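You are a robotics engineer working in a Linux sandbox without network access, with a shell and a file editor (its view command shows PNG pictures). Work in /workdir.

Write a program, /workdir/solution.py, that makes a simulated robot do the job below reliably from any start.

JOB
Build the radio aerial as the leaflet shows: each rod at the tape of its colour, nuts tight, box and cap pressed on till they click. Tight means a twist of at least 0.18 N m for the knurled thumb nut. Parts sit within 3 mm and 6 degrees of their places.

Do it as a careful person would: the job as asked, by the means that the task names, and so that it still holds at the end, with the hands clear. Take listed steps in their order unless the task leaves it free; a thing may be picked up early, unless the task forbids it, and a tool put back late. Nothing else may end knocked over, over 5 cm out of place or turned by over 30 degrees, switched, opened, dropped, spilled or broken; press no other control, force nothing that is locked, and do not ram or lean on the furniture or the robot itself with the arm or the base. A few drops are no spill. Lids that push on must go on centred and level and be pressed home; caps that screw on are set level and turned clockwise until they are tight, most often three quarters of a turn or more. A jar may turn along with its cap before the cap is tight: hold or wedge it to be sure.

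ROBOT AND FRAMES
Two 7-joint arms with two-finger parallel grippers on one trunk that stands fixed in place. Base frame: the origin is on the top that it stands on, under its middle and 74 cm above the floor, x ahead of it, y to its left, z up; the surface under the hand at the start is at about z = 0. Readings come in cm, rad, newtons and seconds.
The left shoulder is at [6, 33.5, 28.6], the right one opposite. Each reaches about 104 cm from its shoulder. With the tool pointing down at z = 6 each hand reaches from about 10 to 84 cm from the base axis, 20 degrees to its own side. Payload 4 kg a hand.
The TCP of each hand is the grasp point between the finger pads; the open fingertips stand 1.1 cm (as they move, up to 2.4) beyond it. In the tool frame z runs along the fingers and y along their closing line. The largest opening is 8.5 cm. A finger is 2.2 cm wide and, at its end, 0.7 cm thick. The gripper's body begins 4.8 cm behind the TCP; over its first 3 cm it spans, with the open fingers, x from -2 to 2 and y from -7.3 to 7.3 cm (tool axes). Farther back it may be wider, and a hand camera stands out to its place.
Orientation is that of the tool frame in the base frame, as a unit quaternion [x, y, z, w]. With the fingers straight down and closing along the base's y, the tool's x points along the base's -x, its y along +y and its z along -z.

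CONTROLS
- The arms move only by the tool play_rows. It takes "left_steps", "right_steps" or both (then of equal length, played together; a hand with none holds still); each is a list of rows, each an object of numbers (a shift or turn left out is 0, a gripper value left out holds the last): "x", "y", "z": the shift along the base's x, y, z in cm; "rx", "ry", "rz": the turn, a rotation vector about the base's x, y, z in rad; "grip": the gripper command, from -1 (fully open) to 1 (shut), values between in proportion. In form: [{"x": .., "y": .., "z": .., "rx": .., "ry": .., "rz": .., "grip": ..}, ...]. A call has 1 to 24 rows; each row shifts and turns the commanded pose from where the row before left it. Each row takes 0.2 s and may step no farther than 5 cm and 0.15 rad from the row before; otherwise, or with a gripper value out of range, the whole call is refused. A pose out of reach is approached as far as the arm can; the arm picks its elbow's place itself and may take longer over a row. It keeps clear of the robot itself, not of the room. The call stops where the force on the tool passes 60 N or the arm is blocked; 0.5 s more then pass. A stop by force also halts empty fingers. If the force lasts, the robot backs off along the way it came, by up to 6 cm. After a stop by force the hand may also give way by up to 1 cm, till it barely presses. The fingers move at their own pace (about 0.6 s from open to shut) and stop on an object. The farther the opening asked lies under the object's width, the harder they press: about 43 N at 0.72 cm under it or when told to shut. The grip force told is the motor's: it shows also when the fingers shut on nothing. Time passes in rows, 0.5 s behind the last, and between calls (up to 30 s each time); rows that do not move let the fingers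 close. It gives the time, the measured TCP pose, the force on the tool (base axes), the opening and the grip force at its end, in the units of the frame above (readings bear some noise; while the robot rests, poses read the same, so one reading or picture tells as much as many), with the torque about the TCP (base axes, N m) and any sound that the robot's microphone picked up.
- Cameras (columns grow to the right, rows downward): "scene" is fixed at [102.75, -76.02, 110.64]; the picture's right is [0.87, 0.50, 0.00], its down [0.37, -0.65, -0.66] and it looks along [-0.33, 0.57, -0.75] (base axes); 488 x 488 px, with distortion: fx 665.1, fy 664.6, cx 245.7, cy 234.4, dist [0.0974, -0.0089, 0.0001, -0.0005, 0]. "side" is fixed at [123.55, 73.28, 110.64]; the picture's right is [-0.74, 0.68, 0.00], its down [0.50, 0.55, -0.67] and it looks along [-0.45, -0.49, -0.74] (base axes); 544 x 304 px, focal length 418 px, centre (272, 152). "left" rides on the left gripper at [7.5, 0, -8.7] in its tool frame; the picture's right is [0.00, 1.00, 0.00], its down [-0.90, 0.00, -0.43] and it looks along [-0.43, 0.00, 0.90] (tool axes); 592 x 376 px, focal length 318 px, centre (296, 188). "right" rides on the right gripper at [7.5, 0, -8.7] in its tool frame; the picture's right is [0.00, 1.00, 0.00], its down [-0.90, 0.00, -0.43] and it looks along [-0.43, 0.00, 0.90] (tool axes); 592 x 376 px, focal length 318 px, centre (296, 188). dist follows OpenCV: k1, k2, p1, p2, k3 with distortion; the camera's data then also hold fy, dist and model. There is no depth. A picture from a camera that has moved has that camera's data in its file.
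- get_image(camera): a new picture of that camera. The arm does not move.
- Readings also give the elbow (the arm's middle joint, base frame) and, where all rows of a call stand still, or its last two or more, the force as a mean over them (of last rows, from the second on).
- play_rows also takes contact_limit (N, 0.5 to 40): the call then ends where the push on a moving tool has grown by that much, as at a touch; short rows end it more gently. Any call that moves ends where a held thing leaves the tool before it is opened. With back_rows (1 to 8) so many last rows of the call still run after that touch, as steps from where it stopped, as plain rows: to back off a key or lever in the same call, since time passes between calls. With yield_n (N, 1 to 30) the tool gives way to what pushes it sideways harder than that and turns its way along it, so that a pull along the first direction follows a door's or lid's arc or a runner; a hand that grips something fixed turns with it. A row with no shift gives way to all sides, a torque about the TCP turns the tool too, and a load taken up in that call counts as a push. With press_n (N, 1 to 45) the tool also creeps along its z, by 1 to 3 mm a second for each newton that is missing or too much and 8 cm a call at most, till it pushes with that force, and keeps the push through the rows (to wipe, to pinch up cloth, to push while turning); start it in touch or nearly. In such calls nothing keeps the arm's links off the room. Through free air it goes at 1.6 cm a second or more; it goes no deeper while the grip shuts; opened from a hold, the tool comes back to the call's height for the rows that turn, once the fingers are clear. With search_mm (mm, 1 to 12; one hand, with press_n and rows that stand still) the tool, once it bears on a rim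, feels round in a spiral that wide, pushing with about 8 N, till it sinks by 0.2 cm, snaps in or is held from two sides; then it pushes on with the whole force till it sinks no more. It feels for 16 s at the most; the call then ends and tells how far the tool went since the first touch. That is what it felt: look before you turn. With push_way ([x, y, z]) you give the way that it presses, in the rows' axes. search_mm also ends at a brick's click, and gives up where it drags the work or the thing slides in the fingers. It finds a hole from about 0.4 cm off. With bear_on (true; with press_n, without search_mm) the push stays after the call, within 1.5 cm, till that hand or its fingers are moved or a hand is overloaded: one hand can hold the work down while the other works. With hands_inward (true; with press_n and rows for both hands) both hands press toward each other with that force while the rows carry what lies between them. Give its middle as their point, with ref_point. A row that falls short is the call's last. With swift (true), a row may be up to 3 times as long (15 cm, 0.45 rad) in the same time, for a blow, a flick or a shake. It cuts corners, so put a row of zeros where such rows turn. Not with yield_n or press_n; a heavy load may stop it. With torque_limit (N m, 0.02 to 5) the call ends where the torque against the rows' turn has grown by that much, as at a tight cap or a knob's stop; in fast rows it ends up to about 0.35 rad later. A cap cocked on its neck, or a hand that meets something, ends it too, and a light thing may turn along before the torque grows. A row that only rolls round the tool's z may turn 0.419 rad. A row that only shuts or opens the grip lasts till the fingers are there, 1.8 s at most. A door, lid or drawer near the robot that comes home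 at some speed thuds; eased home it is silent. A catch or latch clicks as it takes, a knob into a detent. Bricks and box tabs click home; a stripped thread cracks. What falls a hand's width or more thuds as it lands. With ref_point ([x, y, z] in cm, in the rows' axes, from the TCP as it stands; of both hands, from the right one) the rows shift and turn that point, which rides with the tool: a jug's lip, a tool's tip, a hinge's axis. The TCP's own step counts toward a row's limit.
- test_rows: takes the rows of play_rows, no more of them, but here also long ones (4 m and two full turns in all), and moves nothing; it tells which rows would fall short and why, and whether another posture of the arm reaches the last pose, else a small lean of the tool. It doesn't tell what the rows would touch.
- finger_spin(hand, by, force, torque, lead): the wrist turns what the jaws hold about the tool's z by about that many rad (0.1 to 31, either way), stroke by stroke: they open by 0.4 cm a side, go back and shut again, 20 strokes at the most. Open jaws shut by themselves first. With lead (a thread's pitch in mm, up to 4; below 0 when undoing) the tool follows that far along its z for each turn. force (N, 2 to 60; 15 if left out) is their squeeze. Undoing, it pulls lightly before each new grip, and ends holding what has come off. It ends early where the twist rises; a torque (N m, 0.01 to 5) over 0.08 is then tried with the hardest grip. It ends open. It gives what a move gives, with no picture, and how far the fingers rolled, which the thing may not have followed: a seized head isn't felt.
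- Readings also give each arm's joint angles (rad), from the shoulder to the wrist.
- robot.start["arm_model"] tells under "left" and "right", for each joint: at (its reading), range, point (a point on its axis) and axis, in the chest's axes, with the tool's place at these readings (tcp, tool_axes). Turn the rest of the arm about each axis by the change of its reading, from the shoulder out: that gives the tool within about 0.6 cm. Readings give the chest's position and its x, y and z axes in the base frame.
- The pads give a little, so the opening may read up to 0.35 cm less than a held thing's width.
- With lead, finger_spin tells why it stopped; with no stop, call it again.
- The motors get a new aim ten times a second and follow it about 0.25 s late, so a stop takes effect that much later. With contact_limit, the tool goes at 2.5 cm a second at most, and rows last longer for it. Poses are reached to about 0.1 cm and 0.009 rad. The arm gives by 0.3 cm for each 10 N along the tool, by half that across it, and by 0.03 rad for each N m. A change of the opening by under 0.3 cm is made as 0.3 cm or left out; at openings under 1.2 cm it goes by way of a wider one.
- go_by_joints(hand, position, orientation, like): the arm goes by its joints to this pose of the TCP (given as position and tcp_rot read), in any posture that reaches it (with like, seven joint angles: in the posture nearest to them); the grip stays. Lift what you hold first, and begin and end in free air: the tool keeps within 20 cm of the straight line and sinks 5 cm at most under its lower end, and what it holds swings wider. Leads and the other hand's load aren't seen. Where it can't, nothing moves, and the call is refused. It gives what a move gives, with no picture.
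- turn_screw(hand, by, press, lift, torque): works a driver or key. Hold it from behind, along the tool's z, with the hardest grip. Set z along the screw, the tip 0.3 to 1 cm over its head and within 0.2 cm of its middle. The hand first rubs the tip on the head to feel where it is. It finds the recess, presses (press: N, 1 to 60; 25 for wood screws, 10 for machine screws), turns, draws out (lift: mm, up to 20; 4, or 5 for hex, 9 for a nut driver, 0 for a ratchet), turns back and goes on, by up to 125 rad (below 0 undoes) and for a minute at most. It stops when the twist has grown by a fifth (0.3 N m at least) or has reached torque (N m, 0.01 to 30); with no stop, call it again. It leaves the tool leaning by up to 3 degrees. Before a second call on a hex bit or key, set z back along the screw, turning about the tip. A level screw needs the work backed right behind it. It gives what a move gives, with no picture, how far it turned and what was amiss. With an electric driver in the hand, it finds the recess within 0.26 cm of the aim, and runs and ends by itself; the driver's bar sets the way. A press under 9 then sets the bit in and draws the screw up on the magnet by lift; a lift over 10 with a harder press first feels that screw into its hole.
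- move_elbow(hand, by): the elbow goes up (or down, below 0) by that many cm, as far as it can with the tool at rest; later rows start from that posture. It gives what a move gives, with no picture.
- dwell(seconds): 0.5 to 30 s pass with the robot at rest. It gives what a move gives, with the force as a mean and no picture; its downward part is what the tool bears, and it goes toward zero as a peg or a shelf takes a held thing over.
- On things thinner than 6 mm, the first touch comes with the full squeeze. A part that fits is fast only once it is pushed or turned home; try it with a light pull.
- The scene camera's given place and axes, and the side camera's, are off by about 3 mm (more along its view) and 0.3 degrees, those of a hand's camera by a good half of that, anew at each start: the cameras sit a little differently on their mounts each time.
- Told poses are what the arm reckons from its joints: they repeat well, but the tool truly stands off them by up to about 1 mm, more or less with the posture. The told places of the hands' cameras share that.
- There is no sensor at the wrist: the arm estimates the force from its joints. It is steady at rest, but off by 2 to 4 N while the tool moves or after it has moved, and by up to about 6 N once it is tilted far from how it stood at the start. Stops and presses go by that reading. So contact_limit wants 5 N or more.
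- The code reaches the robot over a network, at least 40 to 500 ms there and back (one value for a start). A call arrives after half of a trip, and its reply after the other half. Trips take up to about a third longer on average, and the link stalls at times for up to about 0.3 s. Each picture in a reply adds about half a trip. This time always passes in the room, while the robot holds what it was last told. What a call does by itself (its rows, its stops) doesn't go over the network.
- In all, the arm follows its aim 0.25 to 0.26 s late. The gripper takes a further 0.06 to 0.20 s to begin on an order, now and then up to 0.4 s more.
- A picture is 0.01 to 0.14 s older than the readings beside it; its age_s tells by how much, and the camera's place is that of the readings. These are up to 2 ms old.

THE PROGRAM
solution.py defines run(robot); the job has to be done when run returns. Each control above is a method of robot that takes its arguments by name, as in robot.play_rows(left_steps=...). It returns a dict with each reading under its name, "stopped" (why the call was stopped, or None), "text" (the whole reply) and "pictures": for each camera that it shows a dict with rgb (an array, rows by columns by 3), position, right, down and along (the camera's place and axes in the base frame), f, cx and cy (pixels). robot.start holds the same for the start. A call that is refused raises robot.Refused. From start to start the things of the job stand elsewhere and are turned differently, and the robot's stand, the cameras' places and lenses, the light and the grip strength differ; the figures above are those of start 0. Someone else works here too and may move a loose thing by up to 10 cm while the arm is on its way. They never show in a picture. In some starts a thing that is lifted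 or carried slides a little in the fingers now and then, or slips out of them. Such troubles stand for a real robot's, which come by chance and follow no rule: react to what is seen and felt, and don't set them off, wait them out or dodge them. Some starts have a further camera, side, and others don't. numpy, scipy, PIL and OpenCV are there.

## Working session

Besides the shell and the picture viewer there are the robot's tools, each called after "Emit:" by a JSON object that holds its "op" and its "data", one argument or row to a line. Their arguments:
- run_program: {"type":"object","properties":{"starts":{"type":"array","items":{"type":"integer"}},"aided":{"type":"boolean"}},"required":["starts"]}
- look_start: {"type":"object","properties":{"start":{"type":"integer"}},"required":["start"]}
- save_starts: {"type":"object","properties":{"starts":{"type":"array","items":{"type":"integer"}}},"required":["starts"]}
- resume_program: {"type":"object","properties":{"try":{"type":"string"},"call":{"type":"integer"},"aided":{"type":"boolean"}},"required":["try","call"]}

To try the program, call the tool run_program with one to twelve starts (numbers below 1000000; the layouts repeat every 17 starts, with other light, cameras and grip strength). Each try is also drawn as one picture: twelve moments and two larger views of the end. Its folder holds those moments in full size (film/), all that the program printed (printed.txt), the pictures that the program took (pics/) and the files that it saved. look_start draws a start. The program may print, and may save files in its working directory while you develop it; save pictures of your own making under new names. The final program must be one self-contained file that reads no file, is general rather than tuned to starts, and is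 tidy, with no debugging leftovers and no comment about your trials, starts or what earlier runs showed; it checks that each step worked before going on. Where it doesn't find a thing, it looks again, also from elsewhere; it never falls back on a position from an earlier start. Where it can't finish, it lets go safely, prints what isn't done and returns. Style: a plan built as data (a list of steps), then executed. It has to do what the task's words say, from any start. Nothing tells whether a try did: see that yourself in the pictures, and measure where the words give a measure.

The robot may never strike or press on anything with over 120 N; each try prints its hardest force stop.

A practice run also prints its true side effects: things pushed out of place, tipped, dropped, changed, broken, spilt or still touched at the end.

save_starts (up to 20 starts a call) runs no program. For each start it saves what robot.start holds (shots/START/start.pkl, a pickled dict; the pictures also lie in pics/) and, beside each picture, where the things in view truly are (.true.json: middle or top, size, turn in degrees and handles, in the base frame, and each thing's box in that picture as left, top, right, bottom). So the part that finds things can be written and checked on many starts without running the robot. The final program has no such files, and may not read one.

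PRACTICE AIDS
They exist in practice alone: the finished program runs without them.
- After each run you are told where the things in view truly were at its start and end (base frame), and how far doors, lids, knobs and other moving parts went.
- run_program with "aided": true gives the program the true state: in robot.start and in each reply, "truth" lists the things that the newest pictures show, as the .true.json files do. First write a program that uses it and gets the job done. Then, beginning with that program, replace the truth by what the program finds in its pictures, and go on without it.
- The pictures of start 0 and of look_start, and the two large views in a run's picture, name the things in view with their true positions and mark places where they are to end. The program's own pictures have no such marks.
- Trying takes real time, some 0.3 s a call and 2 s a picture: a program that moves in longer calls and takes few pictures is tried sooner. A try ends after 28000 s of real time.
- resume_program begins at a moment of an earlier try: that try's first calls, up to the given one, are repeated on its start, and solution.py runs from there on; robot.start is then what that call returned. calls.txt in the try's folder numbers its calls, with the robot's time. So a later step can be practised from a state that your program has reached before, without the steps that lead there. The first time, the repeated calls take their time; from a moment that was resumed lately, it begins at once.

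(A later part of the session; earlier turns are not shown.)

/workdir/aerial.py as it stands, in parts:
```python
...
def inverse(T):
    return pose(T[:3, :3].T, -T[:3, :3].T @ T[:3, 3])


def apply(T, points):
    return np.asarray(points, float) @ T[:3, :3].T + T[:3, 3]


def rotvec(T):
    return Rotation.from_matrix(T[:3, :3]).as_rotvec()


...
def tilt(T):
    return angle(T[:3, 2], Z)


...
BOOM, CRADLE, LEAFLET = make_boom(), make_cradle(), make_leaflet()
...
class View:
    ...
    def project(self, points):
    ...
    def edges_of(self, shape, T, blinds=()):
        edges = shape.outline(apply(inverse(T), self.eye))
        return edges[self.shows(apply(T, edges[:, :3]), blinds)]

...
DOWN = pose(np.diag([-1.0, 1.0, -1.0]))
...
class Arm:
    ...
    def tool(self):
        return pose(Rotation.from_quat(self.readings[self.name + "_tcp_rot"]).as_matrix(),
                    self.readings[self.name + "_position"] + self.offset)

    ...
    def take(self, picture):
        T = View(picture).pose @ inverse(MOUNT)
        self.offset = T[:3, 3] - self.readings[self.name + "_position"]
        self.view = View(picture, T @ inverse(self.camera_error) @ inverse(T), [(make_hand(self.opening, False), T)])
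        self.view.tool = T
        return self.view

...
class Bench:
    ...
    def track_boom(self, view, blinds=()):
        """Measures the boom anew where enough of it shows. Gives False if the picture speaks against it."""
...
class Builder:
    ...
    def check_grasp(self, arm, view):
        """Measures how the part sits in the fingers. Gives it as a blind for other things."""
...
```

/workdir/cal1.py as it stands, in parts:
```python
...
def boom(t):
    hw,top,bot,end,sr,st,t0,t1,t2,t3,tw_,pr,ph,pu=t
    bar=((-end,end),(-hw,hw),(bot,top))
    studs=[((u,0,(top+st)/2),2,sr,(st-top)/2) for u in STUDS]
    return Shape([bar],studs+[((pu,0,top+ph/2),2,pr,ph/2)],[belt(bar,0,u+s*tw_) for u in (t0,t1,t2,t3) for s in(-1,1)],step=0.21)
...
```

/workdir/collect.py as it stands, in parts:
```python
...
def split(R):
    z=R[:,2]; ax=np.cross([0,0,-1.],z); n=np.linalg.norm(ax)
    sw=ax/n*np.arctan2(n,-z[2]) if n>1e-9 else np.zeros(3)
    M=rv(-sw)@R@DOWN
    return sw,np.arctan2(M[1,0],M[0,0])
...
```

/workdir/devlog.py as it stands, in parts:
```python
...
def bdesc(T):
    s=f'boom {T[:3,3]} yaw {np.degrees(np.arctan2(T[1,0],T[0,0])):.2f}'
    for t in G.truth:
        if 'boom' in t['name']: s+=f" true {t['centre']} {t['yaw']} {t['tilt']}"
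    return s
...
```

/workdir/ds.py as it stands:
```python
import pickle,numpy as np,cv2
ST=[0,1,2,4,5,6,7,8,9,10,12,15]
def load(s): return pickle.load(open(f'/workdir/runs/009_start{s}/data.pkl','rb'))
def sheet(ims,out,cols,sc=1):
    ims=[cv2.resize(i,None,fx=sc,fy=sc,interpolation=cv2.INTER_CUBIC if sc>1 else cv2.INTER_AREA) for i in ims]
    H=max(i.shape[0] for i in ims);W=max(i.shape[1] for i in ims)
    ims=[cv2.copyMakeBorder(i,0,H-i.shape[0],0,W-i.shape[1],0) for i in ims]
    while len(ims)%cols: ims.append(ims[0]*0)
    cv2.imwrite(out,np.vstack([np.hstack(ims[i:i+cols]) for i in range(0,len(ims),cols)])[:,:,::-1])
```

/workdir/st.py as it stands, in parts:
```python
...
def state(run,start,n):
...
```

View /workdir/view/a.png

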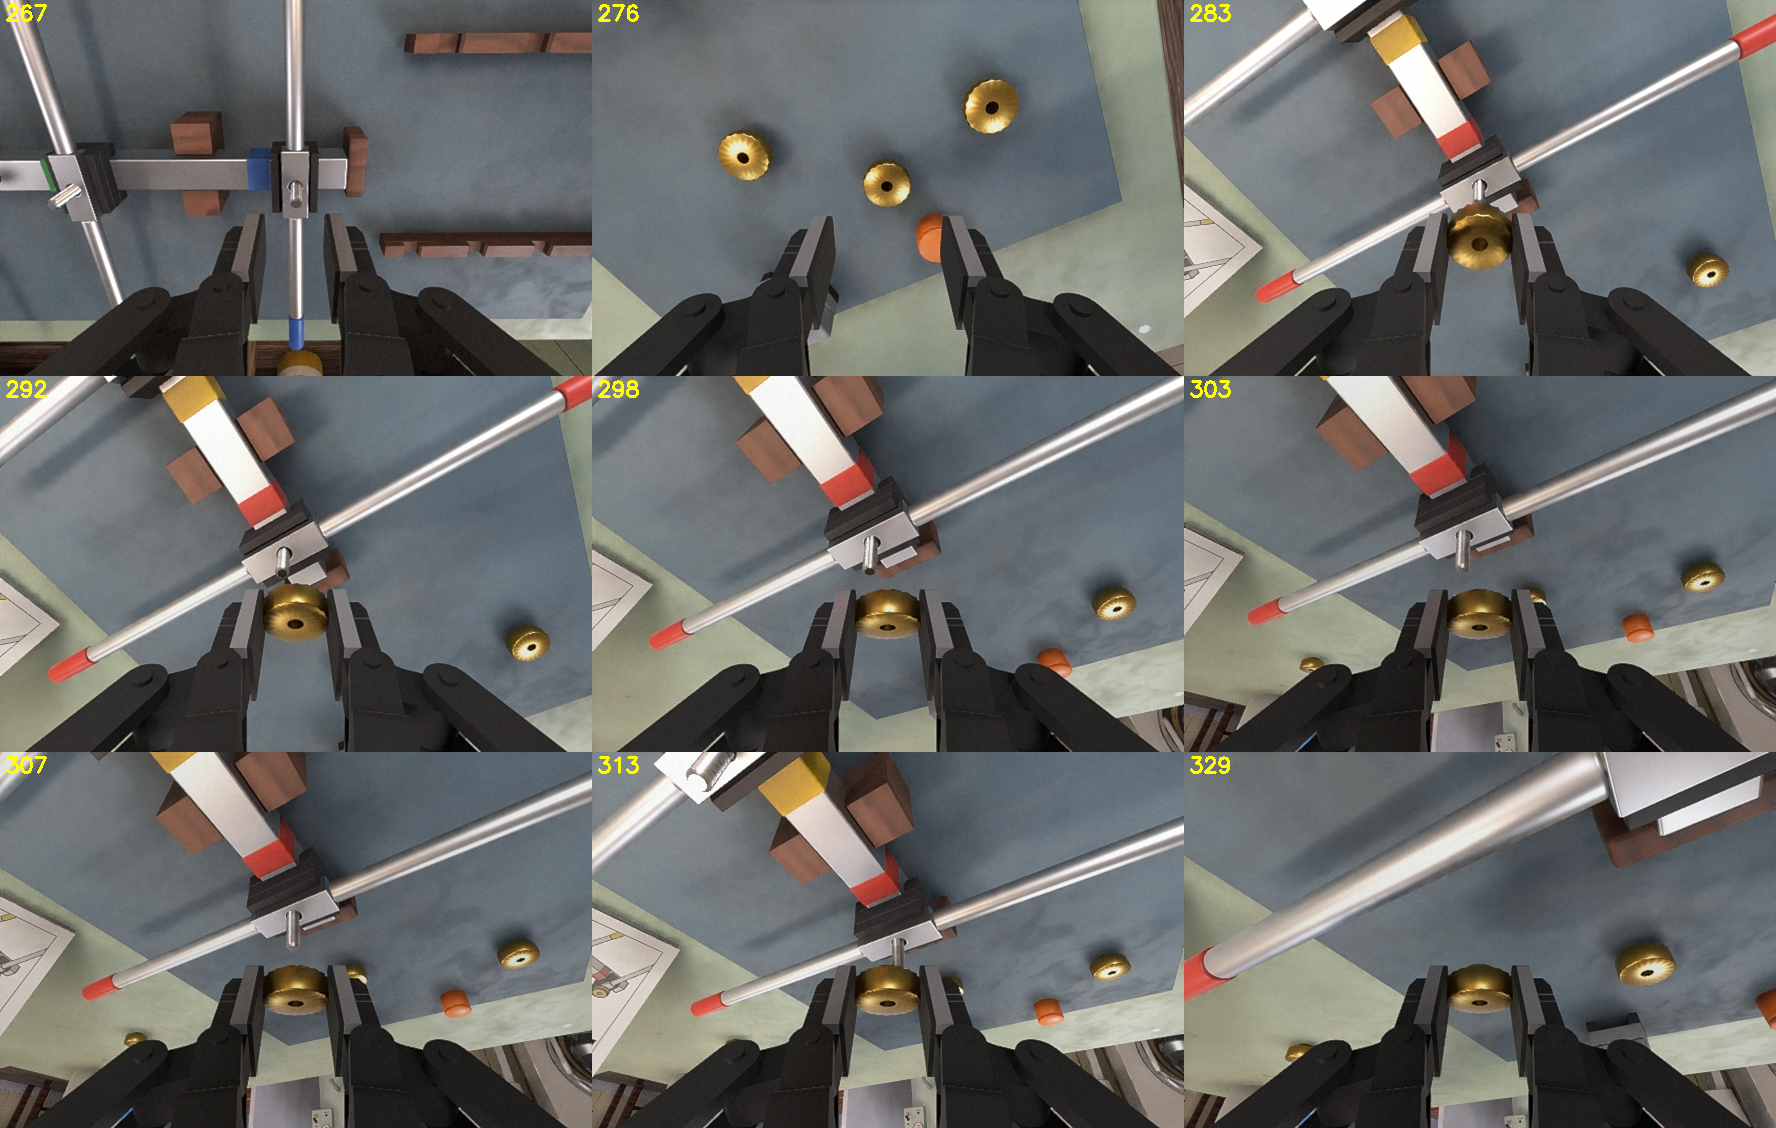

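```bash
cd /workdir && cat > stop1.py <<'E'
import devlog, aerial as A
A.TRIES=3
E
./mk "upto=9" stop1 && cat solution.py
```

```text
import os,sys
os.environ["OMP_NUM_THREADS"]=os.environ["OPENBLAS_NUM_THREADS"]="1"
sys.path.insert(0,"/workdir")
import devlog
import stop1
def run(robot): devlog.run(robot,upto=9)
```

Emit:
{"op": "run_program", "data": {
  "starts": [47],
  "aided": true
}}

```text
start 47: the program ran to its end; ended at 297 s after 190 calls; force stops 0; side effects: none; picture: runs/021_start47/film.png
truly, at the start (base frame, cm): rod saddle middle [71.9, -19.1, 2.0], turned 158.0 degrees; red-tipped rod middle [58.0, 43.0, 2.6], turned 90.0 degrees; rod saddle middle [73.8, 3.3, 2.0], turned 143.0 degrees; yellow-tipped rod middle [58.0, 33.4, 2.6], turned 90.0 degrees; rod saddle middle [68.0, 1.2, 2.0], turned 6.0 degrees; green-tipped rod middle [58.0, 47.8, 2.6], turned 90.0 degrees; rod saddle middle [45.8, -8.7, 2.0], turned -89.0 degrees; blue-tipped rod middle [58.0, 38.2, 2.6], turned 90.0 degrees; knurled thumb nut middle [68.5, -25.5, 1.6], turned 90.0 degrees; knurled thumb nut middle [62.0, -26.9, 1.6], turned 173.0 degrees; knurled thumb nut middle [56.1, -22.0, 1.6], turned 70.0 degrees; knurled thumb nut middle [26.4, -23.7, 0.7], turned -15.0 degrees; feed box middle [53.0, -31.5, 3.4], turned 90.0 degrees; weather cap middle [63.0, -31.5, 1.9], turned 90.0 degrees; aerial leaflet middle [27.7, 12.4, 13.3], turned 96.0 degrees; aerial boom middle [58.0, 8.0, 5.3], turned 90.0 degrees
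truly, at the end (base frame, cm): rod saddle middle [58.0, -9.0, 4.8], turned 90.0 degrees; red-tipped rod middle [58.1, -9.0, 5.8], turned 90.0 degrees; rod saddle middle [57.9, 25.1, 4.8], turned 90.0 degrees; yellow-tipped rod middle [58.0, 1.0, 5.8], turned 90.0 degrees; rod saddle middle [57.9, 13.0, 4.8], turned 90.0 degrees; green-tipped rod middle [58.0, 47.8, 2.6], turned 90.0 degrees; rod saddle middle [58.0, 1.0, 4.8], turned -90.0 degrees; blue-tipped rod middle [58.0, 38.2, 2.6], turned 90.0 degrees; knurled thumb nut middle [68.5, -25.5, 1.6], turned 90.0 degrees; knurled thumb nut middle [62.0, -26.9, 1.6], turned 173.0 degrees; knurled thumb nut middle [56.1, -22.0, 1.6], turned 70.0 degrees; knurled thumb nut middle [26.4, -23.7, 0.7], turned -15.0 degrees; feed box middle [53.0, -31.5, 3.4], turned 90.0 degrees; weather cap middle [63.0, -31.5, 1.9], turned 90.0 degrees; jar of marmalade middle [9.0, 55.0, 17.0], turned -10.0 degrees
Not done (None): yellow rod, green rod, blue rod, thumb nut on the red rod.
```

```bash
cd /workdir && sed -i 's/=3/=5/' stop1.py && ./L 021 47 | grep -v "^ *[0-9]* *[0-9.]* *\. " | tail -32 | cut -c1-200
```

```text
awk: fatal: cannot open file `/workdir/runs/017_start47/log.txt' for reading: No such file or directory
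```

Emit:
{"op": "run_program", "data": {
  "starts": [47],
  "aided": true
}}

```text
start 47: the program ran to its end; ended at 532 s after 235 calls; force stops 0; side effects: none; picture: runs/022_start47/film.png
truly, at the start (base frame, cm): rod saddle middle [71.9, -19.1, 2.0], turned 158.0 degrees; red-tipped rod middle [58.0, 43.0, 2.6], turned 90.0 degrees; rod saddle middle [73.8, 3.3, 2.0], turned 143.0 degrees; yellow-tipped rod middle [58.0, 33.4, 2.6], turned 90.0 degrees; rod saddle middle [68.0, 1.2, 2.0], turned 6.0 degrees; green-tipped rod middle [58.0, 47.8, 2.6], turned 90.0 degrees; rod saddle middle [45.8, -8.7, 2.0], turned -89.0 degrees; blue-tipped rod middle [58.0, 38.2, 2.6], turned 90.0 degrees; knurled thumb nut middle [68.5, -25.5, 1.6], turned 90.0 degrees; knurled thumb nut middle [62.0, -26.9, 1.6], turned 173.0 degrees; knurled thumb nut middle [56.1, -22.0, 1.6], turned 70.0 degrees; knurled thumb nut middle [26.4, -23.7, 0.7], turned -15.0 degrees; feed box middle [53.0, -31.5, 3.4], turned 90.0 degrees; weather cap middle [63.0, -31.5, 1.9], turned 90.0 degrees; aerial leaflet middle [27.7, 12.4, 13.3], turned 96.0 degrees; aerial boom middle [58.0, 8.0, 5.3], turned 90.0 degrees
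truly, at the end (base frame, cm): rod saddle middle [58.0, -9.0, 4.8], turned 89.0 degrees; red-tipped rod middle [57.9, -9.0, 5.8], turned 89.0 degrees; rod saddle middle [57.9, 24.9, 4.8], turned 90.0 degrees; yellow-tipped rod middle [58.0, 0.9, 5.8], turned 90.0 degrees; rod saddle middle [58.0, 12.9, 4.8], turned 90.0 degrees; green-tipped rod middle [58.0, 12.9, 5.8], turned 90.0 degrees; rod saddle middle [57.9, 1.0, 4.8], turned -90.0 degrees; blue-tipped rod middle [58.0, 24.9, 5.8], turned 90.0 degrees; knurled thumb nut middle [68.5, -25.5, 1.6], turned 90.0 degrees; knurled thumb nut middle [58.0, -9.1, 7.0], turned 151.0 degrees; knurled thumb nut middle [56.1, -22.0, 1.6], turned 70.0 degrees; knurled thumb nut middle [26.4, -23.7, 0.7], turned -15.0 degrees; feed box middle [53.0, -31.5, 3.4], turned 90.0 degrees; weather cap middle [63.0, -31.5, 1.9], turned 90.0 degrees; jar of marmalade middle [9.0, 55.0, 17.0], turned -10.0 degrees
The aerial is built.
```

```bash
cd /workdir && cat L; cat show.py; cat st.py; cat runs/020_start47/pics/283_right.json; cat src/30_fit.py
```

```text
#!/bin/bash
# L run start [from to] : log without the call lines ; with -c all lines
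f=/workdir/runs/$(printf %03d $1)_start$2/log.txt
if [ "$5" = c ]; then awk -v a=${3:-0} -v b=${4:-99999} '$1>=a&&$1<=b' $f | cut -c1-230; else awk -v a=${3:-0} -v b=${4:-99999} '$1>=a&&$1<=b' $f | grep -v '    \. ' | cut -c1-200; fi
"""show.py run start n... : hand pictures with the known parts' outlines after an update"""
from st import *
run,s=map(int,sys.argv[1:3]); ims=[]
for n in map(int,sys.argv[3:]):
    b,arm,view=state(run,s,n); im=cv2.resize(view.rgb.astype(np.uint8),None,fx=1.3,fy=1.3,interpolation=cv2.INTER_CUBIC)
    later=[k for k in sorted(int(os.path.basename(f)[:4]) for f in glob.glob(f'runs/{run:03d}_start{s}/st/*_look.pkl')) if k>n]
    bench=state(run,s,later[0])[0].bench if later else b.bench
    for p in bench.loose:
        if view.shows(p.place[None],margin=-100)[0]:
            for q in view.project(apply(p.pose,view.edges_of(p.kind.shape,p.pose)[::2,:3])): cv2.circle(im,tuple(((q+0.5)*1.3).astype(int)),1,(0,255,0),-1)
    cv2.putText(im,str(n),(5,20),0,0.7,(255,0,255),2); ims.append(im)
if len(ims)%2 and len(ims)>1: ims.append(0*ims[0])
cv2.imwrite('view/a.png',(np.vstack([np.hstack(ims[i:i+2]) for i in range(0,len(ims),2)]))[...,::-1])
from devlog import *
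import glob
from vt import overlay
from ds import sheet
class NoRobot: pass
def state(run,start,n):
    d=f'/workdir/runs/{run:03d}_start{start}/st'
    f=[f for f in sorted(glob.glob(d+'/*_look.pkl')) if int(os.path.basename(f)[:4])<=n][-1]
    st=undump(f); name,pic=st['pic']; pic['rgb']=cv2.imdecode(pic['rgb'],1); G.truth=st['truth']
    b=Builder.__new__(Builder); b.robot=None; b.bench=st['bench']; b.arms=[]
    for v in st['arms']:
        a=Arm.__new__(Arm); vars(a).update(v); a.readings=st['readings']; a.robot=None; b.arms.append(a)
        if a.name==name: arm=a; view=a.take(pic)
    for a in b.arms: a.view=view
    b.active=[a for a in b.arms if a.name==st['active']][0]; b.plan=st['plan']
    return b,arm,view
def near(b,xy): return min(b.bench.loose,key=lambda p:norm(p.place[:2]-xy))
{"position": [61.7, -2.64, 20.87], "right": [0.8676, -0.4972, -0.0026], "down": [-0.4473, -0.7827, 0.4328], "along": [-0.2173, -0.3743, -0.9015], "f": 317.9, "cx": 296.0, "cy": 188.0, "age_s": 0.018}

# ---------------------------------------------------------------- pictures

CHANCE = 0.3     # how well an edge that isn't there is borne out by a cluttered picture


def disc(radius):
    return cv2.getStructuringElement(cv2.MORPH_ELLIPSE, (2 * int(radius) + 1,) * 2)


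def sample(image, uv, border=cv2.BORDER_CONSTANT):
    flat = uv.reshape(len(uv), -1, 2).astype(np.float32)
    return cv2.remap(image, flat, None, cv2.INTER_LINEAR, borderMode=border).reshape(uv.shape[:-1] + image.shape[2:])


def ramp(value, zero, one):
    return np.clip((value - zero) / (one - zero), 0, 1)


def grid(xs, ys, z=0.0):
    return np.stack(np.broadcast_arrays(*np.meshgrid(xs, ys), z), -1)


class View:
    """A picture with its camera. The blinds are (shape, pose) pairs that may hide things."""

    def __init__(self, picture, correction=np.eye(4), blinds=()):
        self.rgb = np.asarray(picture["rgb"])[..., :3].astype(np.float32)
        axes = np.column_stack([picture["right"], picture["down"], picture["along"]])
        self.pose = correction @ pose(Rotation.from_matrix(axes).as_matrix(), picture["position"])
        self.eye = self.pose[:3, 3]
        self.focal = np.array([picture["f"], picture.get("fy") or picture["f"]], float)
        self.centre = np.array([picture["cx"], picture["cy"]], float) - 0.5
        self.lens = np.array(picture["dist"], float) if picture.get("dist") is not None else np.zeros(5)
        self.size = np.array(self.rgb.shape[1::-1])
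        self.blinds = list(blinds)
        self._edge_maps = {}

    def moved(self, T, blinds):
        """The same camera at another pose, to tell what it would show from there."""
        other = copy.copy(self)
        other.pose, other.eye, other.blinds = T, T[:3, 3], blinds
        return other

    def project(self, points):
        p = apply(inverse(self.pose), points)
        xy = p[..., :2] / np.maximum(p[..., 2:], 1e-3)
        if self.lens.any():
            k1, k2, p1, p2, k3 = self.lens[:5]
            x, y = xy[..., :1], xy[..., 1:]
            r = np.minimum(x * x + y * y, 1.5)
            xy = xy * (1 + r * (k1 + r * (k2 + r * k3))) + np.concatenate(
                [2 * p1 * x * y + p2 * (r + 2 * x * x), p1 * (r + 2 * y * y) + 2 * p2 * x * y], -1)
        return xy * self.focal + self.centre

    def at_height(self, pixel, z):
        """Where the ray through a pixel meets this height."""
        xy = ((np.array(pixel, float) - self.centre) / self.focal).reshape(1, 1, 2)
        ray = self.pose[:3, :3] @ np.append(cv2.undistortPoints(xy, np.eye(3), self.lens), 1)
        return self.eye + ray * (z - self.eye[2]) / min(ray[2], -1e-3)

    def shows(self, points, blinds=(), margin=4):
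        uv = self.project(points)
        seen = ((uv > margin) & (uv < self.size - 1 - margin)).all(-1)
        for shape, T in self.blinds + list(blinds):
            if seen.any():
                back = inverse(T)
                seen[seen] = ~shape.hides(apply(back, points[seen]), apply(back, self.eye), shrink=-0.04)
        return seen

    def cover(self, things, grow=0):
        """The pixels that these (shape, pose) pairs take up."""
        mask = np.zeros(self.rgb.shape[:2], np.uint8)
        for shape, T in things:
            for piece in shape.pieces:
                points = apply(T, piece)
                points = points[(points - self.eye) @ self.pose[:3, 2] > 1]
                if len(points) > 2:
                    cv2.fillConvexPoly(mask, cv2.convexHull(np.round(self.project(points) * 4).astype(np.int32)), 1, shift=2)
        return cv2.dilate(mask, disc(grow)) > 0

    def scale(self, point):
        """Pixels to a cm at this point."""
        return self.focal[0] / max((point - self.eye) @ self.pose[:3, 2], 1)

    def colours(self, uv):
        return sample(self.rgb, uv, cv2.BORDER_REPLICATE)

    def trace(self, edges, T, shifts=0):
        """A shape's edges in the picture: pixels, normals and lengths."""
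        uv = self.project(apply(T, edges[:, :3]) + shifts)
        along = (self.project(apply(T, edges[:, :3] + 0.1 * edges[:, 3:]) + shifts) - uv) * 10
        length = np.maximum(norm(along), 1e-6)
        return uv, along[..., ::-1] * (-1, 1) / length[..., None], length

    def edge_maps(self, slack):
        """For each of eight directions, how clearly an edge runs that way within slack pixels."""
        if slack not in self._edge_maps:
            smooth = cv2.GaussianBlur(self.rgb, (0, 0), 0.7 + 0.1 * slack)
            gx, gy = (cv2.Sobel(smooth, -1, *order, scale=0.125) for order in ((1, 0), (0, 1)))
            xx, xy, yy = (np.sum(a * b, -1) for a, b in ((gx, gx), (gx, gy), (gy, gy)))
            slope = np.sqrt(xx + yy) + 1e-6
            clear = (1 - np.exp(-(slope / (smooth.sum(-1) + 90) / 0.022) ** 2)) * (slope / cv2.dilate(slope, disc(1))) ** 4
            way = 0.5 * np.arctan2(2 * xy, xx - yy)
            maps = [cv2.GaussianBlur(cv2.dilate(clear * np.cos(way - k * np.pi / 8) ** 10, disc(slack)), (0, 0), 0.7 * slack)
                    for k in range(8)]
            self._edge_maps[slack] = np.pad(maps, ((0, 0), (1, 1), (1, 1)), constant_values=CHANCE)
        return self._edge_maps[slack]

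    def support(self, uv, normal, length, slack):
        """By how many pixels of these edges the picture does better than chance."""
        way = np.round(np.arctan2(normal[..., 1], normal[..., 0]) * 8 / np.pi).astype(int) % 8
        pixel = np.clip(np.round(uv) + 1, 0, self.size + 1).astype(int)
        return np.sum((self.edge_maps(slack)[way, pixel[..., 1], pixel[..., 0]] - CHANCE) * length, -1)

    def edges_of(self, shape, T, blinds=()):
        edges = shape.outline(apply(inverse(T), self.eye))
        return edges[self.shows(apply(T, edges[:, :3]), blinds)]

    def snap(self, uv, normal, reach):
        """How far along each normal the likeliest edge lies, and how clear it is (0 to 1)."""
        steps = np.arange(-reach - 2, reach + 2.1, 0.5)
        grid = (uv[:, None, None] + steps[:, None, None] * normal[:, None, None]
                + np.array([-2, -1, 0, 1, 2])[:, None] * (normal[:, ::-1] * (1, -1))[:, None, None])
        profile = self.colours(grid).mean(2)
        slope = norm(profile[:, 4:] + profile[:, 3:-1] - profile[:, 1:-3] - profile[:, :-4])
        contrast = slope / (profile[:, 2:-2].sum(-1) + 90)
        before, here, after = slope[:, :-2], slope[:, 1:-1], slope[:, 2:]
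        place = steps[3:-3] + 0.25 * (before - after) / np.minimum(before - 2 * here + after, -1e-6)
        clear = np.where((here > before) & (here >= after), 1 - np.exp(-(contrast[:, 1:-1] / 0.09) ** 2), 0)
        best = np.argmax(clear * np.sqrt(here) * np.exp(-2 * (steps[3:-3] / reach) ** 2), 1)[:, None]
        clear = np.take_along_axis(clear, best, 1)[:, 0]
        return np.where(clear > 0, np.take_along_axis(place, best, 1)[:, 0], 0), clear


def counted_once(uv, normal, length):
    """The lengths of edges in a picture, shared out where several lie on top of each other."""
    uv, normal = uv.astype(np.float32), normal.astype(np.float32)
    across, along = (np.subtract(np.sum(uv * way, 1)[:, None], way @ uv.T) for way in (normal, normal[:, ::-1] * np.float32([1, -1])))
    width = max(float(length.max()), 3)
    near = np.exp(-0.5 * np.minimum(np.square(along / width) + np.square(across / 1.5), 40)) * np.square(np.square(normal @ normal.T))
    return length / np.maximum(near @ length / (2.5 * width), 1)


@dataclass
class Fit:
    pose: np.ndarray
    share: float        # of the edges in sight, the share that the picture bears out
    length: float       # of the edges in sight, in pixels
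    odds: float = 1.0   # how likely such a pose is in itself


def fit(shape, T, views, spread, blinds=(), reaches=(5, 4, 3, 2, 2), prior=None, axes=None):
    """Moves a shape until its edges lie on those in the pictures.

    The spread tells how far it may be from the prior pose: three shifts, then three turns, along
    the given axes (the prior's own if left out).
    """
    prior = T if prior is None else prior
    axes = (prior if axes is None else axes)[:3, :3]
    pull = np.diag(1 / np.square(spread))
    for reach in reaches:
        slopes, misses, weights, traces = [], [], [], []
        for view in views:
            edges = view.edges_of(shape, T, blinds)
            if len(edges):
                uv, normal, length = view.trace(edges, T)
                miss, clear = view.snap(uv, normal, reach)
                points = apply(T, edges[:, :3])
                slope = np.column_stack([np.sum((view.project(points + 0.01 * a) - uv) * normal, 1) * 100
                                         for a in np.eye(3)])
                slopes.append(np.hstack([slope @ axes, np.cross(points - T[:3, 3], slope) @ axes]))
                misses.append(miss), weights.append(clear), traces.append((uv, normal, length))
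        if not slopes:
            return Fit(T, 0.0, 0.0)
        J, miss, clear, length = map(np.concatenate, (slopes, misses, weights, [trace[2] for trace in traces]))
        off = np.concatenate([(T[:3, 3] - prior[:3, 3]) @ axes, rotvec(T @ inverse(prior)) @ axes])
        step = np.zeros(6)
        for width in np.geomspace(reach, max(0.2 * reach, 0.5), 6):
            weight = clear * np.minimum(length, 4) / 4 / (1 + ((miss - J @ step) / width) ** 2) ** 2 / width ** 2
            step = np.linalg.solve(J.T * weight @ J + pull, J.T * weight @ miss - pull @ off)
        T = at(turn(axes @ step[3:]) @ T, T[:3, 3] + axes @ step[:3])
    length = np.concatenate([counted_once(*trace) for trace in traces])
    return Fit(T, np.average(clear * np.exp(-0.5 * ((miss - J @ step) / 0.7) ** 2), weights=length), length.sum())
```

```bash
cd /workdir && cat src/40_find.py src/45_parts.py
```

```text
# ---------------------------------------------------------------- finding the board and the leaflet

TINTS = {"red": (0.9, -0.45, -0.45), "yellow": (0.55, 0.25, -0.8), "green": (-0.45, 0.8, -0.35), "blue": (-0.6, -0.15, 0.8)}


def tint(rgb):
    """A colour without its brightness."""
    return (rgb - rgb.mean(-1, keepdims=True)) / (rgb.mean(-1, keepdims=True) + 20)


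def tape_tints(boom, views):
    """The colour of each tape against the bare metal beside it, from the view that shows it best."""
    found = np.zeros((len(TAPES), 3))
    for view, (i, u) in itertools.product(views, enumerate(TAPES)):
        points = apply(boom, grid([u - 1.3, u, u + 1.3], [-0.4, 0, 0.4], BOOM_TOP))
        if view.shows(points.reshape(-1, 3)).all():
            before, tape, after = tint(view.colours(view.project(points)).mean(0))
            found[i] = max(found[i], tape - (before + after) / 2, key=norm)
    return found


def tape_colours(boom, views):
    """The tapes' colours in their order along the boom, or None if they don't show clearly."""
    found = tape_tints(boom, views)
    likeness = lambda names: [found[i] @ TINTS[name] for i, name in enumerate(names)]
    names = max(itertools.permutations(TINTS), key=lambda names: sum(likeness(names)))
    return names if min(likeness(names)) > 0.12 else None


def find_board(views):
    """The boom's frame, from the board's outline, darker and bluer than the table, and from the boom on it."""
    rim = belt(np.column_stack([BOARD.low[0], BOARD.high[0]]), 2, BOARD_TOP, 4)
    out = np.cross(rim[:, 3:], Z) / norm(rim[:, 3:])[:, None]
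    found = shift(50, 0)
    for step, steps, yaws in ((2, 20, np.arange(0, np.pi, 0.07)), (0.7, 4, np.arange(-4, 5) * 0.02), (0.25, 4, np.arange(-3, 4) * 0.007)):
        span = np.arange(-steps, steps + 1) * step
        shifts, guesses = grid(span, span).reshape(-1, 1, 3), []
        for yaw in yaws:
            T, score = found @ turn(yaw * Z), 0
            for view in views:
                inner, outer = (sample(view.rgb, view.project(apply(T, rim[:, :3] + side * (step + 0.3) * out) + shifts))
                                for side in (-1, 1))
                score = score + (ramp(outer.sum(-1) / (inner.sum(-1) + 1), 1.1, 1.5) * inner.any(-1)
                                 * ramp((tint(inner) - tint(outer)) @ (-0.5, -0.5, 1), 0, 0.1)).sum(-1)
            guesses.append((score.max(), at(T, T[:3, 3] + shifts[score.argmax(), 0])))
        score, found = max(guesses, key=lambda guess: guess[0])
    if score < 0.25 * len(rim):
        return None
    ways = [refit_boom(found @ turn(a * Z), views) for a in (0, np.pi)]
    return max(ways, key=lambda way: norm(tape_tints(way.pose, views)).sum()).pose


def refit_boom(T, views, blinds=()):
    """The boom near a pose that may be a tape's width off."""
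    fits = [fit(BOOM, T @ shift(x, y), views, (1, 1, 0.03, 0.001, 0.001, 0.02), blinds, (5, 4, 3, 2))
            for x in (-1, 0, 1) for y in (-0.3, 0.3)]
    return max(fits, key=lambda f: f.share)


def find_leaflet(boom, views):
    """The leaflet's foot: it stands between the board and the robot, its face towards the board."""
    shifts = grid(np.arange(-24, 28, 1.5), np.arange(14, 34, 1.0)).reshape(-1, 3) @ boom[:3, :3].T
    edges = belt(np.column_stack([LEAFLET.low[0], LEAFLET.high[0]]), 1, 0, 1.5)
    guesses = []
    for yaw in np.arange(-0.44, 0.45, 0.04):
        T = boom @ turn(yaw * Z) @ LEAFLET_LEAN
        score = sum(view.support(*view.trace(edges, T, shifts[:, None]), 3) / view.focal[0] * view.eye[2] for view in views)
        guesses.append((score.max(), at(T, T[:3, 3] + shifts[score.argmax()])))
    guesses.sort(key=lambda guess: -guess[0])
    fits = [fit(LEAFLET, T, views, (2, 2, 0.05, 0.003, 0.003, 0.05), axes=boom, reaches=(6, 5, 4, 3)) for _, T in guesses[:5]]
    return max(fits, key=lambda f: f.length * (f.share - 0.15)).pose @ inverse(LEAFLET_LEAN)


# ---------------------------------------------------------------- finding the parts

def ground(boom, points, inset=0.0):
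    """The height of what lies under these points: the board or the table."""
    return np.where((np.abs(apply(inverse(boom), points)[..., :2]) < BOARD_HALF - inset).all(-1), BOARD_TOP, 0.0)


def set_down(kind, T, boom):
    """The pose raised or lowered till the part touches the ground. The board's very rim isn't known well enough to count."""
    points = apply(T, kind.shape.points)
    return shift(z=np.max(ground(boom, points, 0.45) - points[:, 2])) @ T


def grounded(kind, T, boom, eye):
    """The pose moved along the line of sight till the part touches the ground."""
    sight = T[:3, 3] - eye
    return at(T, T[:3, 3] + sight * (set_down(kind, T, boom)[2, 3] - T[2, 3]) / min(sight[2], -1))


def board_edge(boom, place):
    """How far a place lies outside the board (below 0: inside), and the way out over the nearest edge."""
    local = apply(inverse(boom), place)[:2]
    outside = np.abs(local) - BOARD_HALF
    axis = int(np.argmax(outside))
    return outside[axis], boom[:3, axis] * np.sign(local[axis])


def blur(image, sigma):
    small = max(1, int(sigma / 3))
    size = image.shape[1::-1]
    image = cv2.resize(image.astype(np.float32), None, fx=1 / small, fy=1 / small, interpolation=cv2.INTER_AREA)
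    return cv2.resize(cv2.GaussianBlur(image, (0, 0), sigma / small), size, interpolation=cv2.INTER_LINEAR)


def hull(mask):
    filled = np.zeros(mask.shape, np.uint8)
    if mask.any():
        cv2.fillConvexPoly(filled, cv2.convexHull(cv2.findNonZero(mask)), 1)
    return filled > 0


class Colours:
    """How much each pixel stands out from the board or the table as dark, grey, gold or orange."""

    def __init__(self, view, boom, known):
        columns, rows = ((np.arange(n) - c) / f for n, c, f in zip(view.size, view.centre, view.focal))
        camera = inverse(boom) @ view.pose
        rays = (grid(columns, rows, 1) @ camera[:3, :3].T).astype(np.float32)
        reach = (0.5 - camera[2, 3]) / np.minimum(rays[..., 2], -1e-3)
        x, y = (camera[i, 3] + reach * rays[..., i] for i in (0, 1))
        outside = np.maximum(np.abs(x) - BOARD_HALF[0], np.abs(y) - BOARD_HALF[1])
        self.free = ~view.cover(known + view.blinds, 2)
        self.open = self.free & (y > -BOARD_HALF[1] - 4) & (reach < 80) & (outside < np.where(x > 12, 8, 28))
        self.scale = view.focal[0] / (camera[2, 3] + 2)
        light = np.log(cv2.GaussianBlur(view.rgb, (0, 0), 0.8) + 12)
        warmth = light[..., 0] - light[..., 2]
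        hue = (light[..., 1] - light[..., 2]) / np.maximum(warmth, 0.1)
        dark, grey, warm = np.ones((3,) + x.shape, np.float32)
        table = (outside > 0.8) & ((light @ (-0.5, 1, -0.5) > 0.01) | (light.min(-1) > 5.5))
        top, floor = outside < 0, 0
        for zone, mine, dim in ((outside < -0.6, outside < 0.8, 0.05), (table, outside > -0.6, 0.45)):
            change = light - self.background(light, zone & self.open)
            brighter, warmer, pinker = change.mean(-1), change[..., 0] - change[..., 2], blur(change @ (0.5, -1, 0.5), 1.2)
            plain = zone & self.open & (norm(change) < 0.25) & (light.mean(-1) > floor)
            floor = np.median(light[plain][::7].mean(-1)) if plain.any() else 0
            top |= plain
            darker = ramp(brighter, -dim, -dim - 0.2) * (0.2 + 0.8 * ramp(pinker, 0.01, 0.03))     # a shadow keeps its hue
            paler = ramp(pinker, 0.02, 0.07) * ramp(brighter, -0.7, -0.45) if zone is table else ramp(brighter + warmer, 0.1, 0.35)
            for found, value in ((dark, darker), (grey, paler), (warm, ramp(warmth, 0.35, 0.6) * ramp(warmer, 0.15, 0.45))):
                found[mine] = np.minimum(found, value)[mine]
        self.open &= hull(cv2.morphologyEx(top.astype(np.uint8), cv2.MORPH_OPEN, disc(7)))
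        dark, grey = dark * (1 - warm), grey * ramp(warmth, 0.8, 0.6)
        self.maps = {"dark": np.maximum(dark, 0.7 * grey), "grey": np.maximum(grey, 0.5 * dark),     # both shine or lie in shade
                     "gold": warm * ramp(hue, 0.55, 0.7), "orange": warm * ramp(hue, 0.8, 0.6)}

    def background(self, light, zone):
        if zone.sum() < 200:
            return light
        back = np.median(light[zone][::7], axis=0)
        for sigma, tolerance in ((8, 0.9), (4, 0.45), (2.5, 0.3)):
            change = light - back
            weight = zone * np.exp(-(np.square(norm(change)) + np.square(change @ (2.5, -5, 2.5))) / tolerance ** 2)
            back = ((blur(light * weight[..., None], sigma * self.scale) + 0.01 * back)
                    / (blur(weight, sigma * self.scale)[..., None] + 0.01))
        return back

    def spots(self, kind, taken):
        """Pixels where a patch of this kind's colour and size stands by itself, the clearest first."""
        patch, size = self.maps[kind.colour] * self.open * ~taken, np.mean(kind.size) * self.scale
        score = blur(patch, 0.25 * size) - 1.1 * blur(patch, 0.9 * size)
        rows, columns = np.nonzero((score > 0.25) & (score >= cv2.dilate(score, np.ones((int(size),) * 2))))
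        return sorted(zip(score[rows, columns], zip(columns, rows)), reverse=True)

    def fill(self, kind, mask):
        """How much of a part's patch has its colour."""
        inside = mask & self.open
        return float(self.maps[kind.colour][inside].sum() / max(inside.sum(), 0.5 * mask.sum(), 1))


def rests(kind):
    """The ways that a part can lie flat, upright first."""
    yaws = np.arange(0, 2 * np.pi, np.pi / 10)
    if kind.round:
        return [np.eye(4), turn(np.pi * X)] + [turn(a * Z) @ turn(np.pi / 2 * X) for a in yaws]
    level = [turn(a * Z) @ T for T in (np.eye(4), turn(np.pi * X))[:1 if kind is BOX else 2] for a in yaws[:10]]
    tilts = (np.pi / 2, 2.2) if kind is BOX else (np.pi / 2,)       # the box may also lean on its socket
    return level + [turn(a * Z) @ turn(b * axis) for axis in (X, Y) for b in tilts for a in yaws]


def flattened(kind, T):
    """The nearest way of lying flat."""
    up = T[2, :3]
    if kind.round and abs(up[2]) < 0.7:
        face = up * (1, 1, 0)
    else:
        axis = 2 if kind.round else np.argmax(np.abs(up))
        face = np.eye(3)[axis] * np.sign(up[axis])
    return at(turn(swing(T[:3, :3] @ face, Z)) @ T, T[:3, 3])


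def merit(found):
    return found.length * (found.share - CHANCE) * found.odds


def rank(found):
    """Of two poses that fit about equally well, the upright one is the likelier."""
    return merit(found) * (1.15 if tilt(found.pose) < 0.7 else 1 if tilt(found.pose) < 2.4 else 0.85)


def fit_part(kind, T, views, boom, blinds, reaches=(3, 3, 2, 2)):
    """A loose part's pose; it is taken to lie flat on the ground unless the pictures clearly speak against it."""
    free = fit(kind.shape, T, views, (1, 1, 0.2, 0.12, 0.12, 0.3), blinds, reaches, axes=np.eye(4))
    level = flattened(kind, free.pose)
    flat = fit(kind.shape, grounded(kind, level, boom, views[0].eye), views, (1, 1, 0.02, 0.003, 0.003, 0.3),
               blinds, (3, 2, 2), axes=np.eye(4))
    on_edge = -0.6 < board_edge(boom, free.pose[:3, 3])[0] < kind.shape.radius
    lean, dropped = norm(rotvec(level @ inverse(free.pose))), grounded(kind, free.pose, boom, views[0].eye)
    near_ground = abs(dropped[2, 3] - free.pose[2, 3]) < 0.7
    if merit(flat) > merit(free) * (0.6 if lean < 0.1 and near_ground else 0.97 if on_edge else 0.85):
        return flat
    return Fit(dropped, free.share, free.length) if near_ground else Fit(free.pose, free.share, free.length, 0.6)


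def around(T, far, angle):
    """Poses close by, from which a fit may find a better match."""
    return ([shift(*(side * far * way)) @ T for way in (X, Y) for side in (-1, 1)]
            + [at(turn(side * angle * way) @ T, T[:3, 3]) for way in (X, Y, Z) for side in (-1, 1)])


def search_part(kind, view, pixel, boom, blinds, leaning=False):
    """Tries the ways that a part can lie near this pixel, and gives the one that fits best."""
    middle = view.at_height(pixel, 2.0)
    scale = view.scale(middle)
    slack = 1 if scale < 10 else 2
    span = np.arange(-6, 7) * max(1.5, 0.075 * kind.shape.radius * scale)
    offsets = grid(span, span)[..., :2].reshape(-1, 1, 2)
    outside, way_out = board_edge(boom, middle)
    leans = [np.eye(4)]
    if leaning:
        leans += [turn(0.45 * np.array([np.cos(a), np.sin(a), 0])) for a in np.arange(6) * np.pi / 3]
    elif -1.5 < outside < kind.shape.radius + 0.5:
        leans += [turn(0.38 * np.cross(Z, way_out))]
    guesses = []
    for lean, rest in itertools.product(leans, rests(kind)):
        T = set_down(kind, at(lean @ rest, middle), boom)
        T = at(T, view.at_height(pixel, T[2, 3]))
        uv, normal, length = view.trace(kind.shape.outline(apply(inverse(T), view.eye)), T)
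        score = view.support(uv + offsets, normal, counted_once(uv, normal, length), slack)
        guesses.append((score.max(), at(T, view.at_height(pixel + offsets[score.argmax(), 0], T[2, 3]))))
    guesses.sort(key=lambda guess: -guess[0])
    upright = [T for _, T in guesses if tilt(T) < 0.7][:4]
    others = [T for _, T in guesses if tilt(T) >= 0.7][:5]
    fits = [fit_part(kind, T, [view], boom, blinds) for T in upright + others]
    if scale > 10:
        for start in sorted(fits, key=rank)[-2:]:
            fits += [fit_part(kind, T, [view], boom, blinds) for T in around(start.pose, 0.3, 0.15)]
    return max(fits, key=rank)


def level_along(direction, place):
    """A rod's pose without any roll."""
    along = direction / norm(direction)
    across = np.cross(along, Z) / norm(np.cross(along, Z))
    return pose(np.column_stack([across, along, np.cross(across, along)]), place)


def tips(kind, T):
    return apply(T, [(0, end * kind.size[1] / 2, 0) for end in (-1, 1)])


def in_notch(T, boom):
    """A rod's pose sunk into the rack's notch that it lies along, or None if there is none."""
    local = inverse(boom) @ T
    if abs(local[1, 1]) > 0.997 and np.abs(local[0, 3] - NOTCHES).min() < 0.5 and norm(local[1:3, 3] - (0, NOTCH_HEIGHT)) < 1.2:
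        return at(turn(swing(T[:3, 1], T[:3, 1] * (1, 1, 0))) @ T, (*T[:2, 3], NOTCH_HEIGHT))
    return None


def fit_rod(kind, T, view, boom, blinds, loose=1.0):
    """A rod's pose near a guess. Its height shows only with both tips in view, and its roll only at the block."""
    spread = loose * np.array((0.5, 0.5, 0.3, 0.02, 0.2, 0.03))
    racked = in_notch(T, boom)
    if racked is not None or not view.shows(tips(kind, T)).all():
        T, spread[2:4] = T if racked is None else racked, (0.003, 0.0005)
    fits = [fit(kind.shape, T @ turn(roll * Y), [view], spread, blinds, axes=level_along(T[:3, 1], T[:3, 3]))
            for roll in (0, -0.3, 0.3, -0.7, 0.7, -1.1, 1.1, np.pi / 2)]
    found = max(fits, key=merit)
    return found if found.pose[2, 2] > 0 else Fit(found.pose @ turn(np.pi * Y), found.share, found.length)


def tube_between(view, a, b, hidden):
    """Whether a bright, colourless streak runs from one pixel to the other."""
    across = (b - a)[::-1] * (1, -1) / norm(b - a) * view.scale(view.at_height((a + b) / 2, 2.5))
    shares = np.concatenate([np.linspace(0.1, 0.38, 10), np.linspace(0.62, 0.9, 10)])[:, None, None]
    uv = a + shares * (b - a) + np.array([-0.95, -0.3, -0.15, 0, 0.15, 0.3, 0.95])[:, None] * across
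    rgb, shown = view.colours(uv) + 12, sample(hidden.astype(np.uint8), uv)[:, 3] == 0
    streak = (rgb[:, 1:-1].mean(-1).max(1) > 1.15 * rgb[:, [0, -1]].mean((1, 2))) & (norm(tint(rgb[:, 1:-1].mean(1))) < 0.2)
    return streak[shown].sum() > 0.65 * max(shown.sum(), 12)


def search_rod(kind, view, hidden, boom, blinds):
    """Looks for the rod's two coloured tips, first for vivid and then for paler ones, and fits it between them."""
    tints = tint(cv2.GaussianBlur(view.rgb, (0, 0), 1))
    likeness = tints @ (TINTS[kind.colour] / norm(TINTS[kind.colour]))
    fits = []
    for least in (0.33, 0.23, 0.16):
        patch = (likeness > least) & (likeness > 0.85 * norm(tints)) & ~hidden
        _, _, stats, centres = cv2.connectedComponentsWithStats(patch.astype(np.uint8))
        patches = [centre for centre, area in zip(centres[1:], stats[1:, cv2.CC_STAT_AREA])
                   if 0.8 < area / view.scale(view.at_height(centre, 2.5)) ** 2 < 7]
        for pair in itertools.combinations(patches, 2):
            apart = norm(view.at_height(pair[0], 0) - view.at_height(pair[1], 0))
            height = view.eye[2] * (1 - (kind.size[1] - 3.1) / apart)
            if -0.5 < height < 9 and tube_between(view, *pair, hidden):
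                for slope in (0, -2, 2, -4, 4):
                    a, b = (view.at_height(tip, max(height + end * slope, 0.5)) for tip, end in zip(pair, (-1, 1)))
                    fits.append(fit_rod(kind, level_along(b - a, (a + b) / 2), view, boom, blinds, 2))
                    if fits[-1].share > 0.7:
                        return fits[-1]
    return max(fits, key=merit, default=None)
```

```bash
cd /workdir && cat > rp.py <<'E'
"""pictures of a plain run -> views"""
from st import *
import json
def picture(run,s,n,name=None):
    f=glob.glob(f'runs/{run:03d}_start{s}/pics/{n:03d}_{name or "*"}.png')[0]
    return f.split('_')[-1][:-4],{**json.load(open(f[:-3]+'json')),'rgb':cv2.imread(f)[...,::-1].copy()}
def draw(view,things,scale=2.5,crop=None):
    im=cv2.resize(view.rgb.astype(np.uint8),None,fx=scale,fy=scale,interpolation=cv2.INTER_CUBIC)
    for (shape,T),c in zip(things,[(0,255,0),(255,0,255),(0,255,255),(255,255,0)]*3):
        for q in view.project(apply(T,view.edges_of(shape,T)[:,:3])): cv2.circle(im,tuple(((q+0.5)*scale).astype(int)),1,c,-1)
    if crop: im=im[int(crop[1]*scale):int(crop[3]*scale),int(crop[0]*scale):int(crop[2]*scale)]
    return im[...,::-1]
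E
cat > t1.py <<'E'
from rp import *
ns=sorted(int(os.path.basename(f)[:4]) for f in glob.glob('runs/022_start47/st/*_look.pkl')); print(ns[-6:])
b,arm,view=state(22,47,ns[-3]); print(arm.name,arm.held and arm.held.kind.name, b.bench.boom[:3,3])
g0=arm.grasp.copy(); ims=[]
for n in (283,292,298):
    name,pic=picture(20,47,n); v=arm.take(pic); print('tool',v.tool[:3,3],np.degrees(tilt(v.tool@DOWN)))
    g=arm.grasp
    bl=b.check_grasp(arm,v); print(n,'grasp',inverse(arm.grasp)[:3,3],inverse(g)[:3,3],np.degrees(rotvec(inverse(arm.grasp)@g0)))
    print(b.bench.track_boom(v,bl),bdesc(b.bench.boom))
    ims.append(draw(v,[bl[0],(BOOM,b.bench.boom)],3,(200,100,400,300)))
cv2.imwrite('view/a.png',np.hstack(ims))
E
python3 t1.py; ./L 22 47 215 240 c
```

```text
[198, 203, 207, 213, 224, 234]
right nut [57.991  7.929  0.007]
tool [57.939 -9.157 12.191] 0.21889713399595576
283 grasp [0.095 0.011 2.11 ] [-0.016  0.     2.11 ] [-0.     0.082  0.   ]
True boom [58.106  8.165  0.015] yaw 89.88 true [58.0, 8.0, 5.3] 90.0 0
tool [ 57.952 -10.145  11.264] 0.29545558943601
292 grasp [0.212 0.001 1.955] [0.095 0.011 2.11 ] [-0.001 16.05   0.001]
True boom [58.113  8.17   0.008] yaw 89.92 true [58.0, 8.0, 5.3] 90.0 0
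tool [58.325 -9.841 11.112] 15.149947980231326
298 grasp [0.058 0.002 2.084] [0.212 0.001 1.955] [-0.004 24.832  0.002]
True boom [58.078  8.176 -0.005] yaw 90.02 true [58.0, 8.0, 5.3] 90.0 0
 215  338.1    . play_r r 3 {'contact_limit': 6.0} p [58.06 -8.92 11.44] F [0.0, 0.8, -0.8] w 2.64 g 17.2 q7 0.735  
 216  339.0    . play_r r 2 {'contact_limit': 6.0} p [57.98 -8.95 11.33] F [0.2, 0.7, -0.9] w 2.64 g 16.5 q7 0.738  
 217  341.3    . play_r r 9 {'contact_limit': 6.0} p [57.94 -8.95 10.39] F [0.0, -0.6, -0.9] w 2.64 g 17.3 q7 0.745  
 218  342.7    . play_r r 4 {'contact_limit': 6.0} p [57.99 -8.91  9.69] F [-0.5, -1.4, -1.8] w 2.64 g 16.6 q7 0.74  
 219  343.6    . play_r r 1  p [58.   -8.86  9.73] F [-0.4, 0.1, -0.3] w 3.6 g 0.0 q7 0.738  
 220  345.0    . play_r r 4  p [58.06 -8.92 14.28] F [-0.4, 1.7, 0.4] w 3.6 g 0.1 q7 0.726  
 220  345.0  > screw
 221  345.9    . play_r r 1  p [58.03 -8.9  14.25] F [-0.5, 1.9, 0.4] w 4.0 g 0.0 q7 0.726  
 223  346.9    . play_r r 2  p [57.95 -8.95 13.73] F [-1.1, 0.3, 0.1] w 4.0 g 0.1 q7 0.719  
 224  346.9   track True boom [58.1   8.23  0.01] yaw 89.95 true [58.0, 8.0, 5.3] 90.0 0
 224  346.9   seated local [-17.    -0.01   7.54] nut [58.1  -8.77  7.55] yaw 0 tilt 0  (err [ 0.1   0.23 -0.05] true yaw 170.0 tilt 0)
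 225  349.0    . play_r r 7 {'contact_limit': 6.0} p [57.98 -8.97 11.2 ] F [-0.1, 0.6, 0.3] w 4.0 g 0.0 q7 0.737  
 226  350.2    . play_r r 3 {'contact_limit': 6.0} p [58.07 -8.95 10.04] F [-0.8, 0.5, 0.6] w 4.0 g 0.2 q7 0.738  
 227  350.9    . play_r r 1 {'contact_limit': 6.0} p [57.94 -8.98  9.72] F [-0.9, 0.3, 0.3] w 4.0 g 0.0 q7 0.745  
 228  414.5    . finger r 0 {'by': 31.0, 'torque': 0.32, 'lead': 1.0} p [57.91 -8.99  9.4 ] F [0.8, 1.1, 0.3] w 4.05 g 0.1 q7 -2.95  
 228  414.5    . ['fingers rolled: 16.581', 'strokes: 6']
 229  485.9    . finger r 0 {'by': 31.0, 'torque': 0.32, 'lead': 1.0} p [57.94 -9.08  9.15] F [1.1, 0.9, 0.3] w 3.93 g 0.1 q7 -2.813  
 229  485.9    . ['fingers rolled: 15.533', 'strokes: 6']
 230  524.6    . finger r 0 {'by': 31.0, 'torque': 0.32, 'lead': 1.0} p [57.86 -9.04  9.11] F [0.4, 1.6, -0.2] w 3.93 g 0.0 q7 -1.504 STOP the twist at the wrist rose to the torque asked for 
 230  524.6    . ['fingers rolled: 5.62', 'strokes: 4', 'stopped: the twist at the wrist rose to the torque asked for']
 231  526.0    . play_r r 4  p [57.93 -9.07 13.63] F [0.6, 0.9, -0.2] w 3.93 g 0.0 q7 -1.52  
 233  528.0    . play_r r 7  p [57.96 -8.98 13.7 ] F [0.6, -0.1, 0.0] w 3.93 g 0.1 q7 -0.873  
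 234  528.0   track True boom [58.05  8.1  -0.01] yaw 90.00 true [58.0, 7.9, 5.3] 90.0 0
 234  528.0   seated local [-17.     0.03   6.93] nut [58.03 -8.9   6.91] yaw 0 tilt 1  (err [ 0.03  0.2  -0.09] true yaw 151.0 tilt 0)
 234  528.0  > withdraw
 234  528.0  > recover
 235  531.8    . play_r r 15  p [ 44.68 -49.98  38.15] F [0.4, 1.8, 0.2] w 3.93 g 0.0 q7 1.623  
 235  531.8 END cpu 47
```

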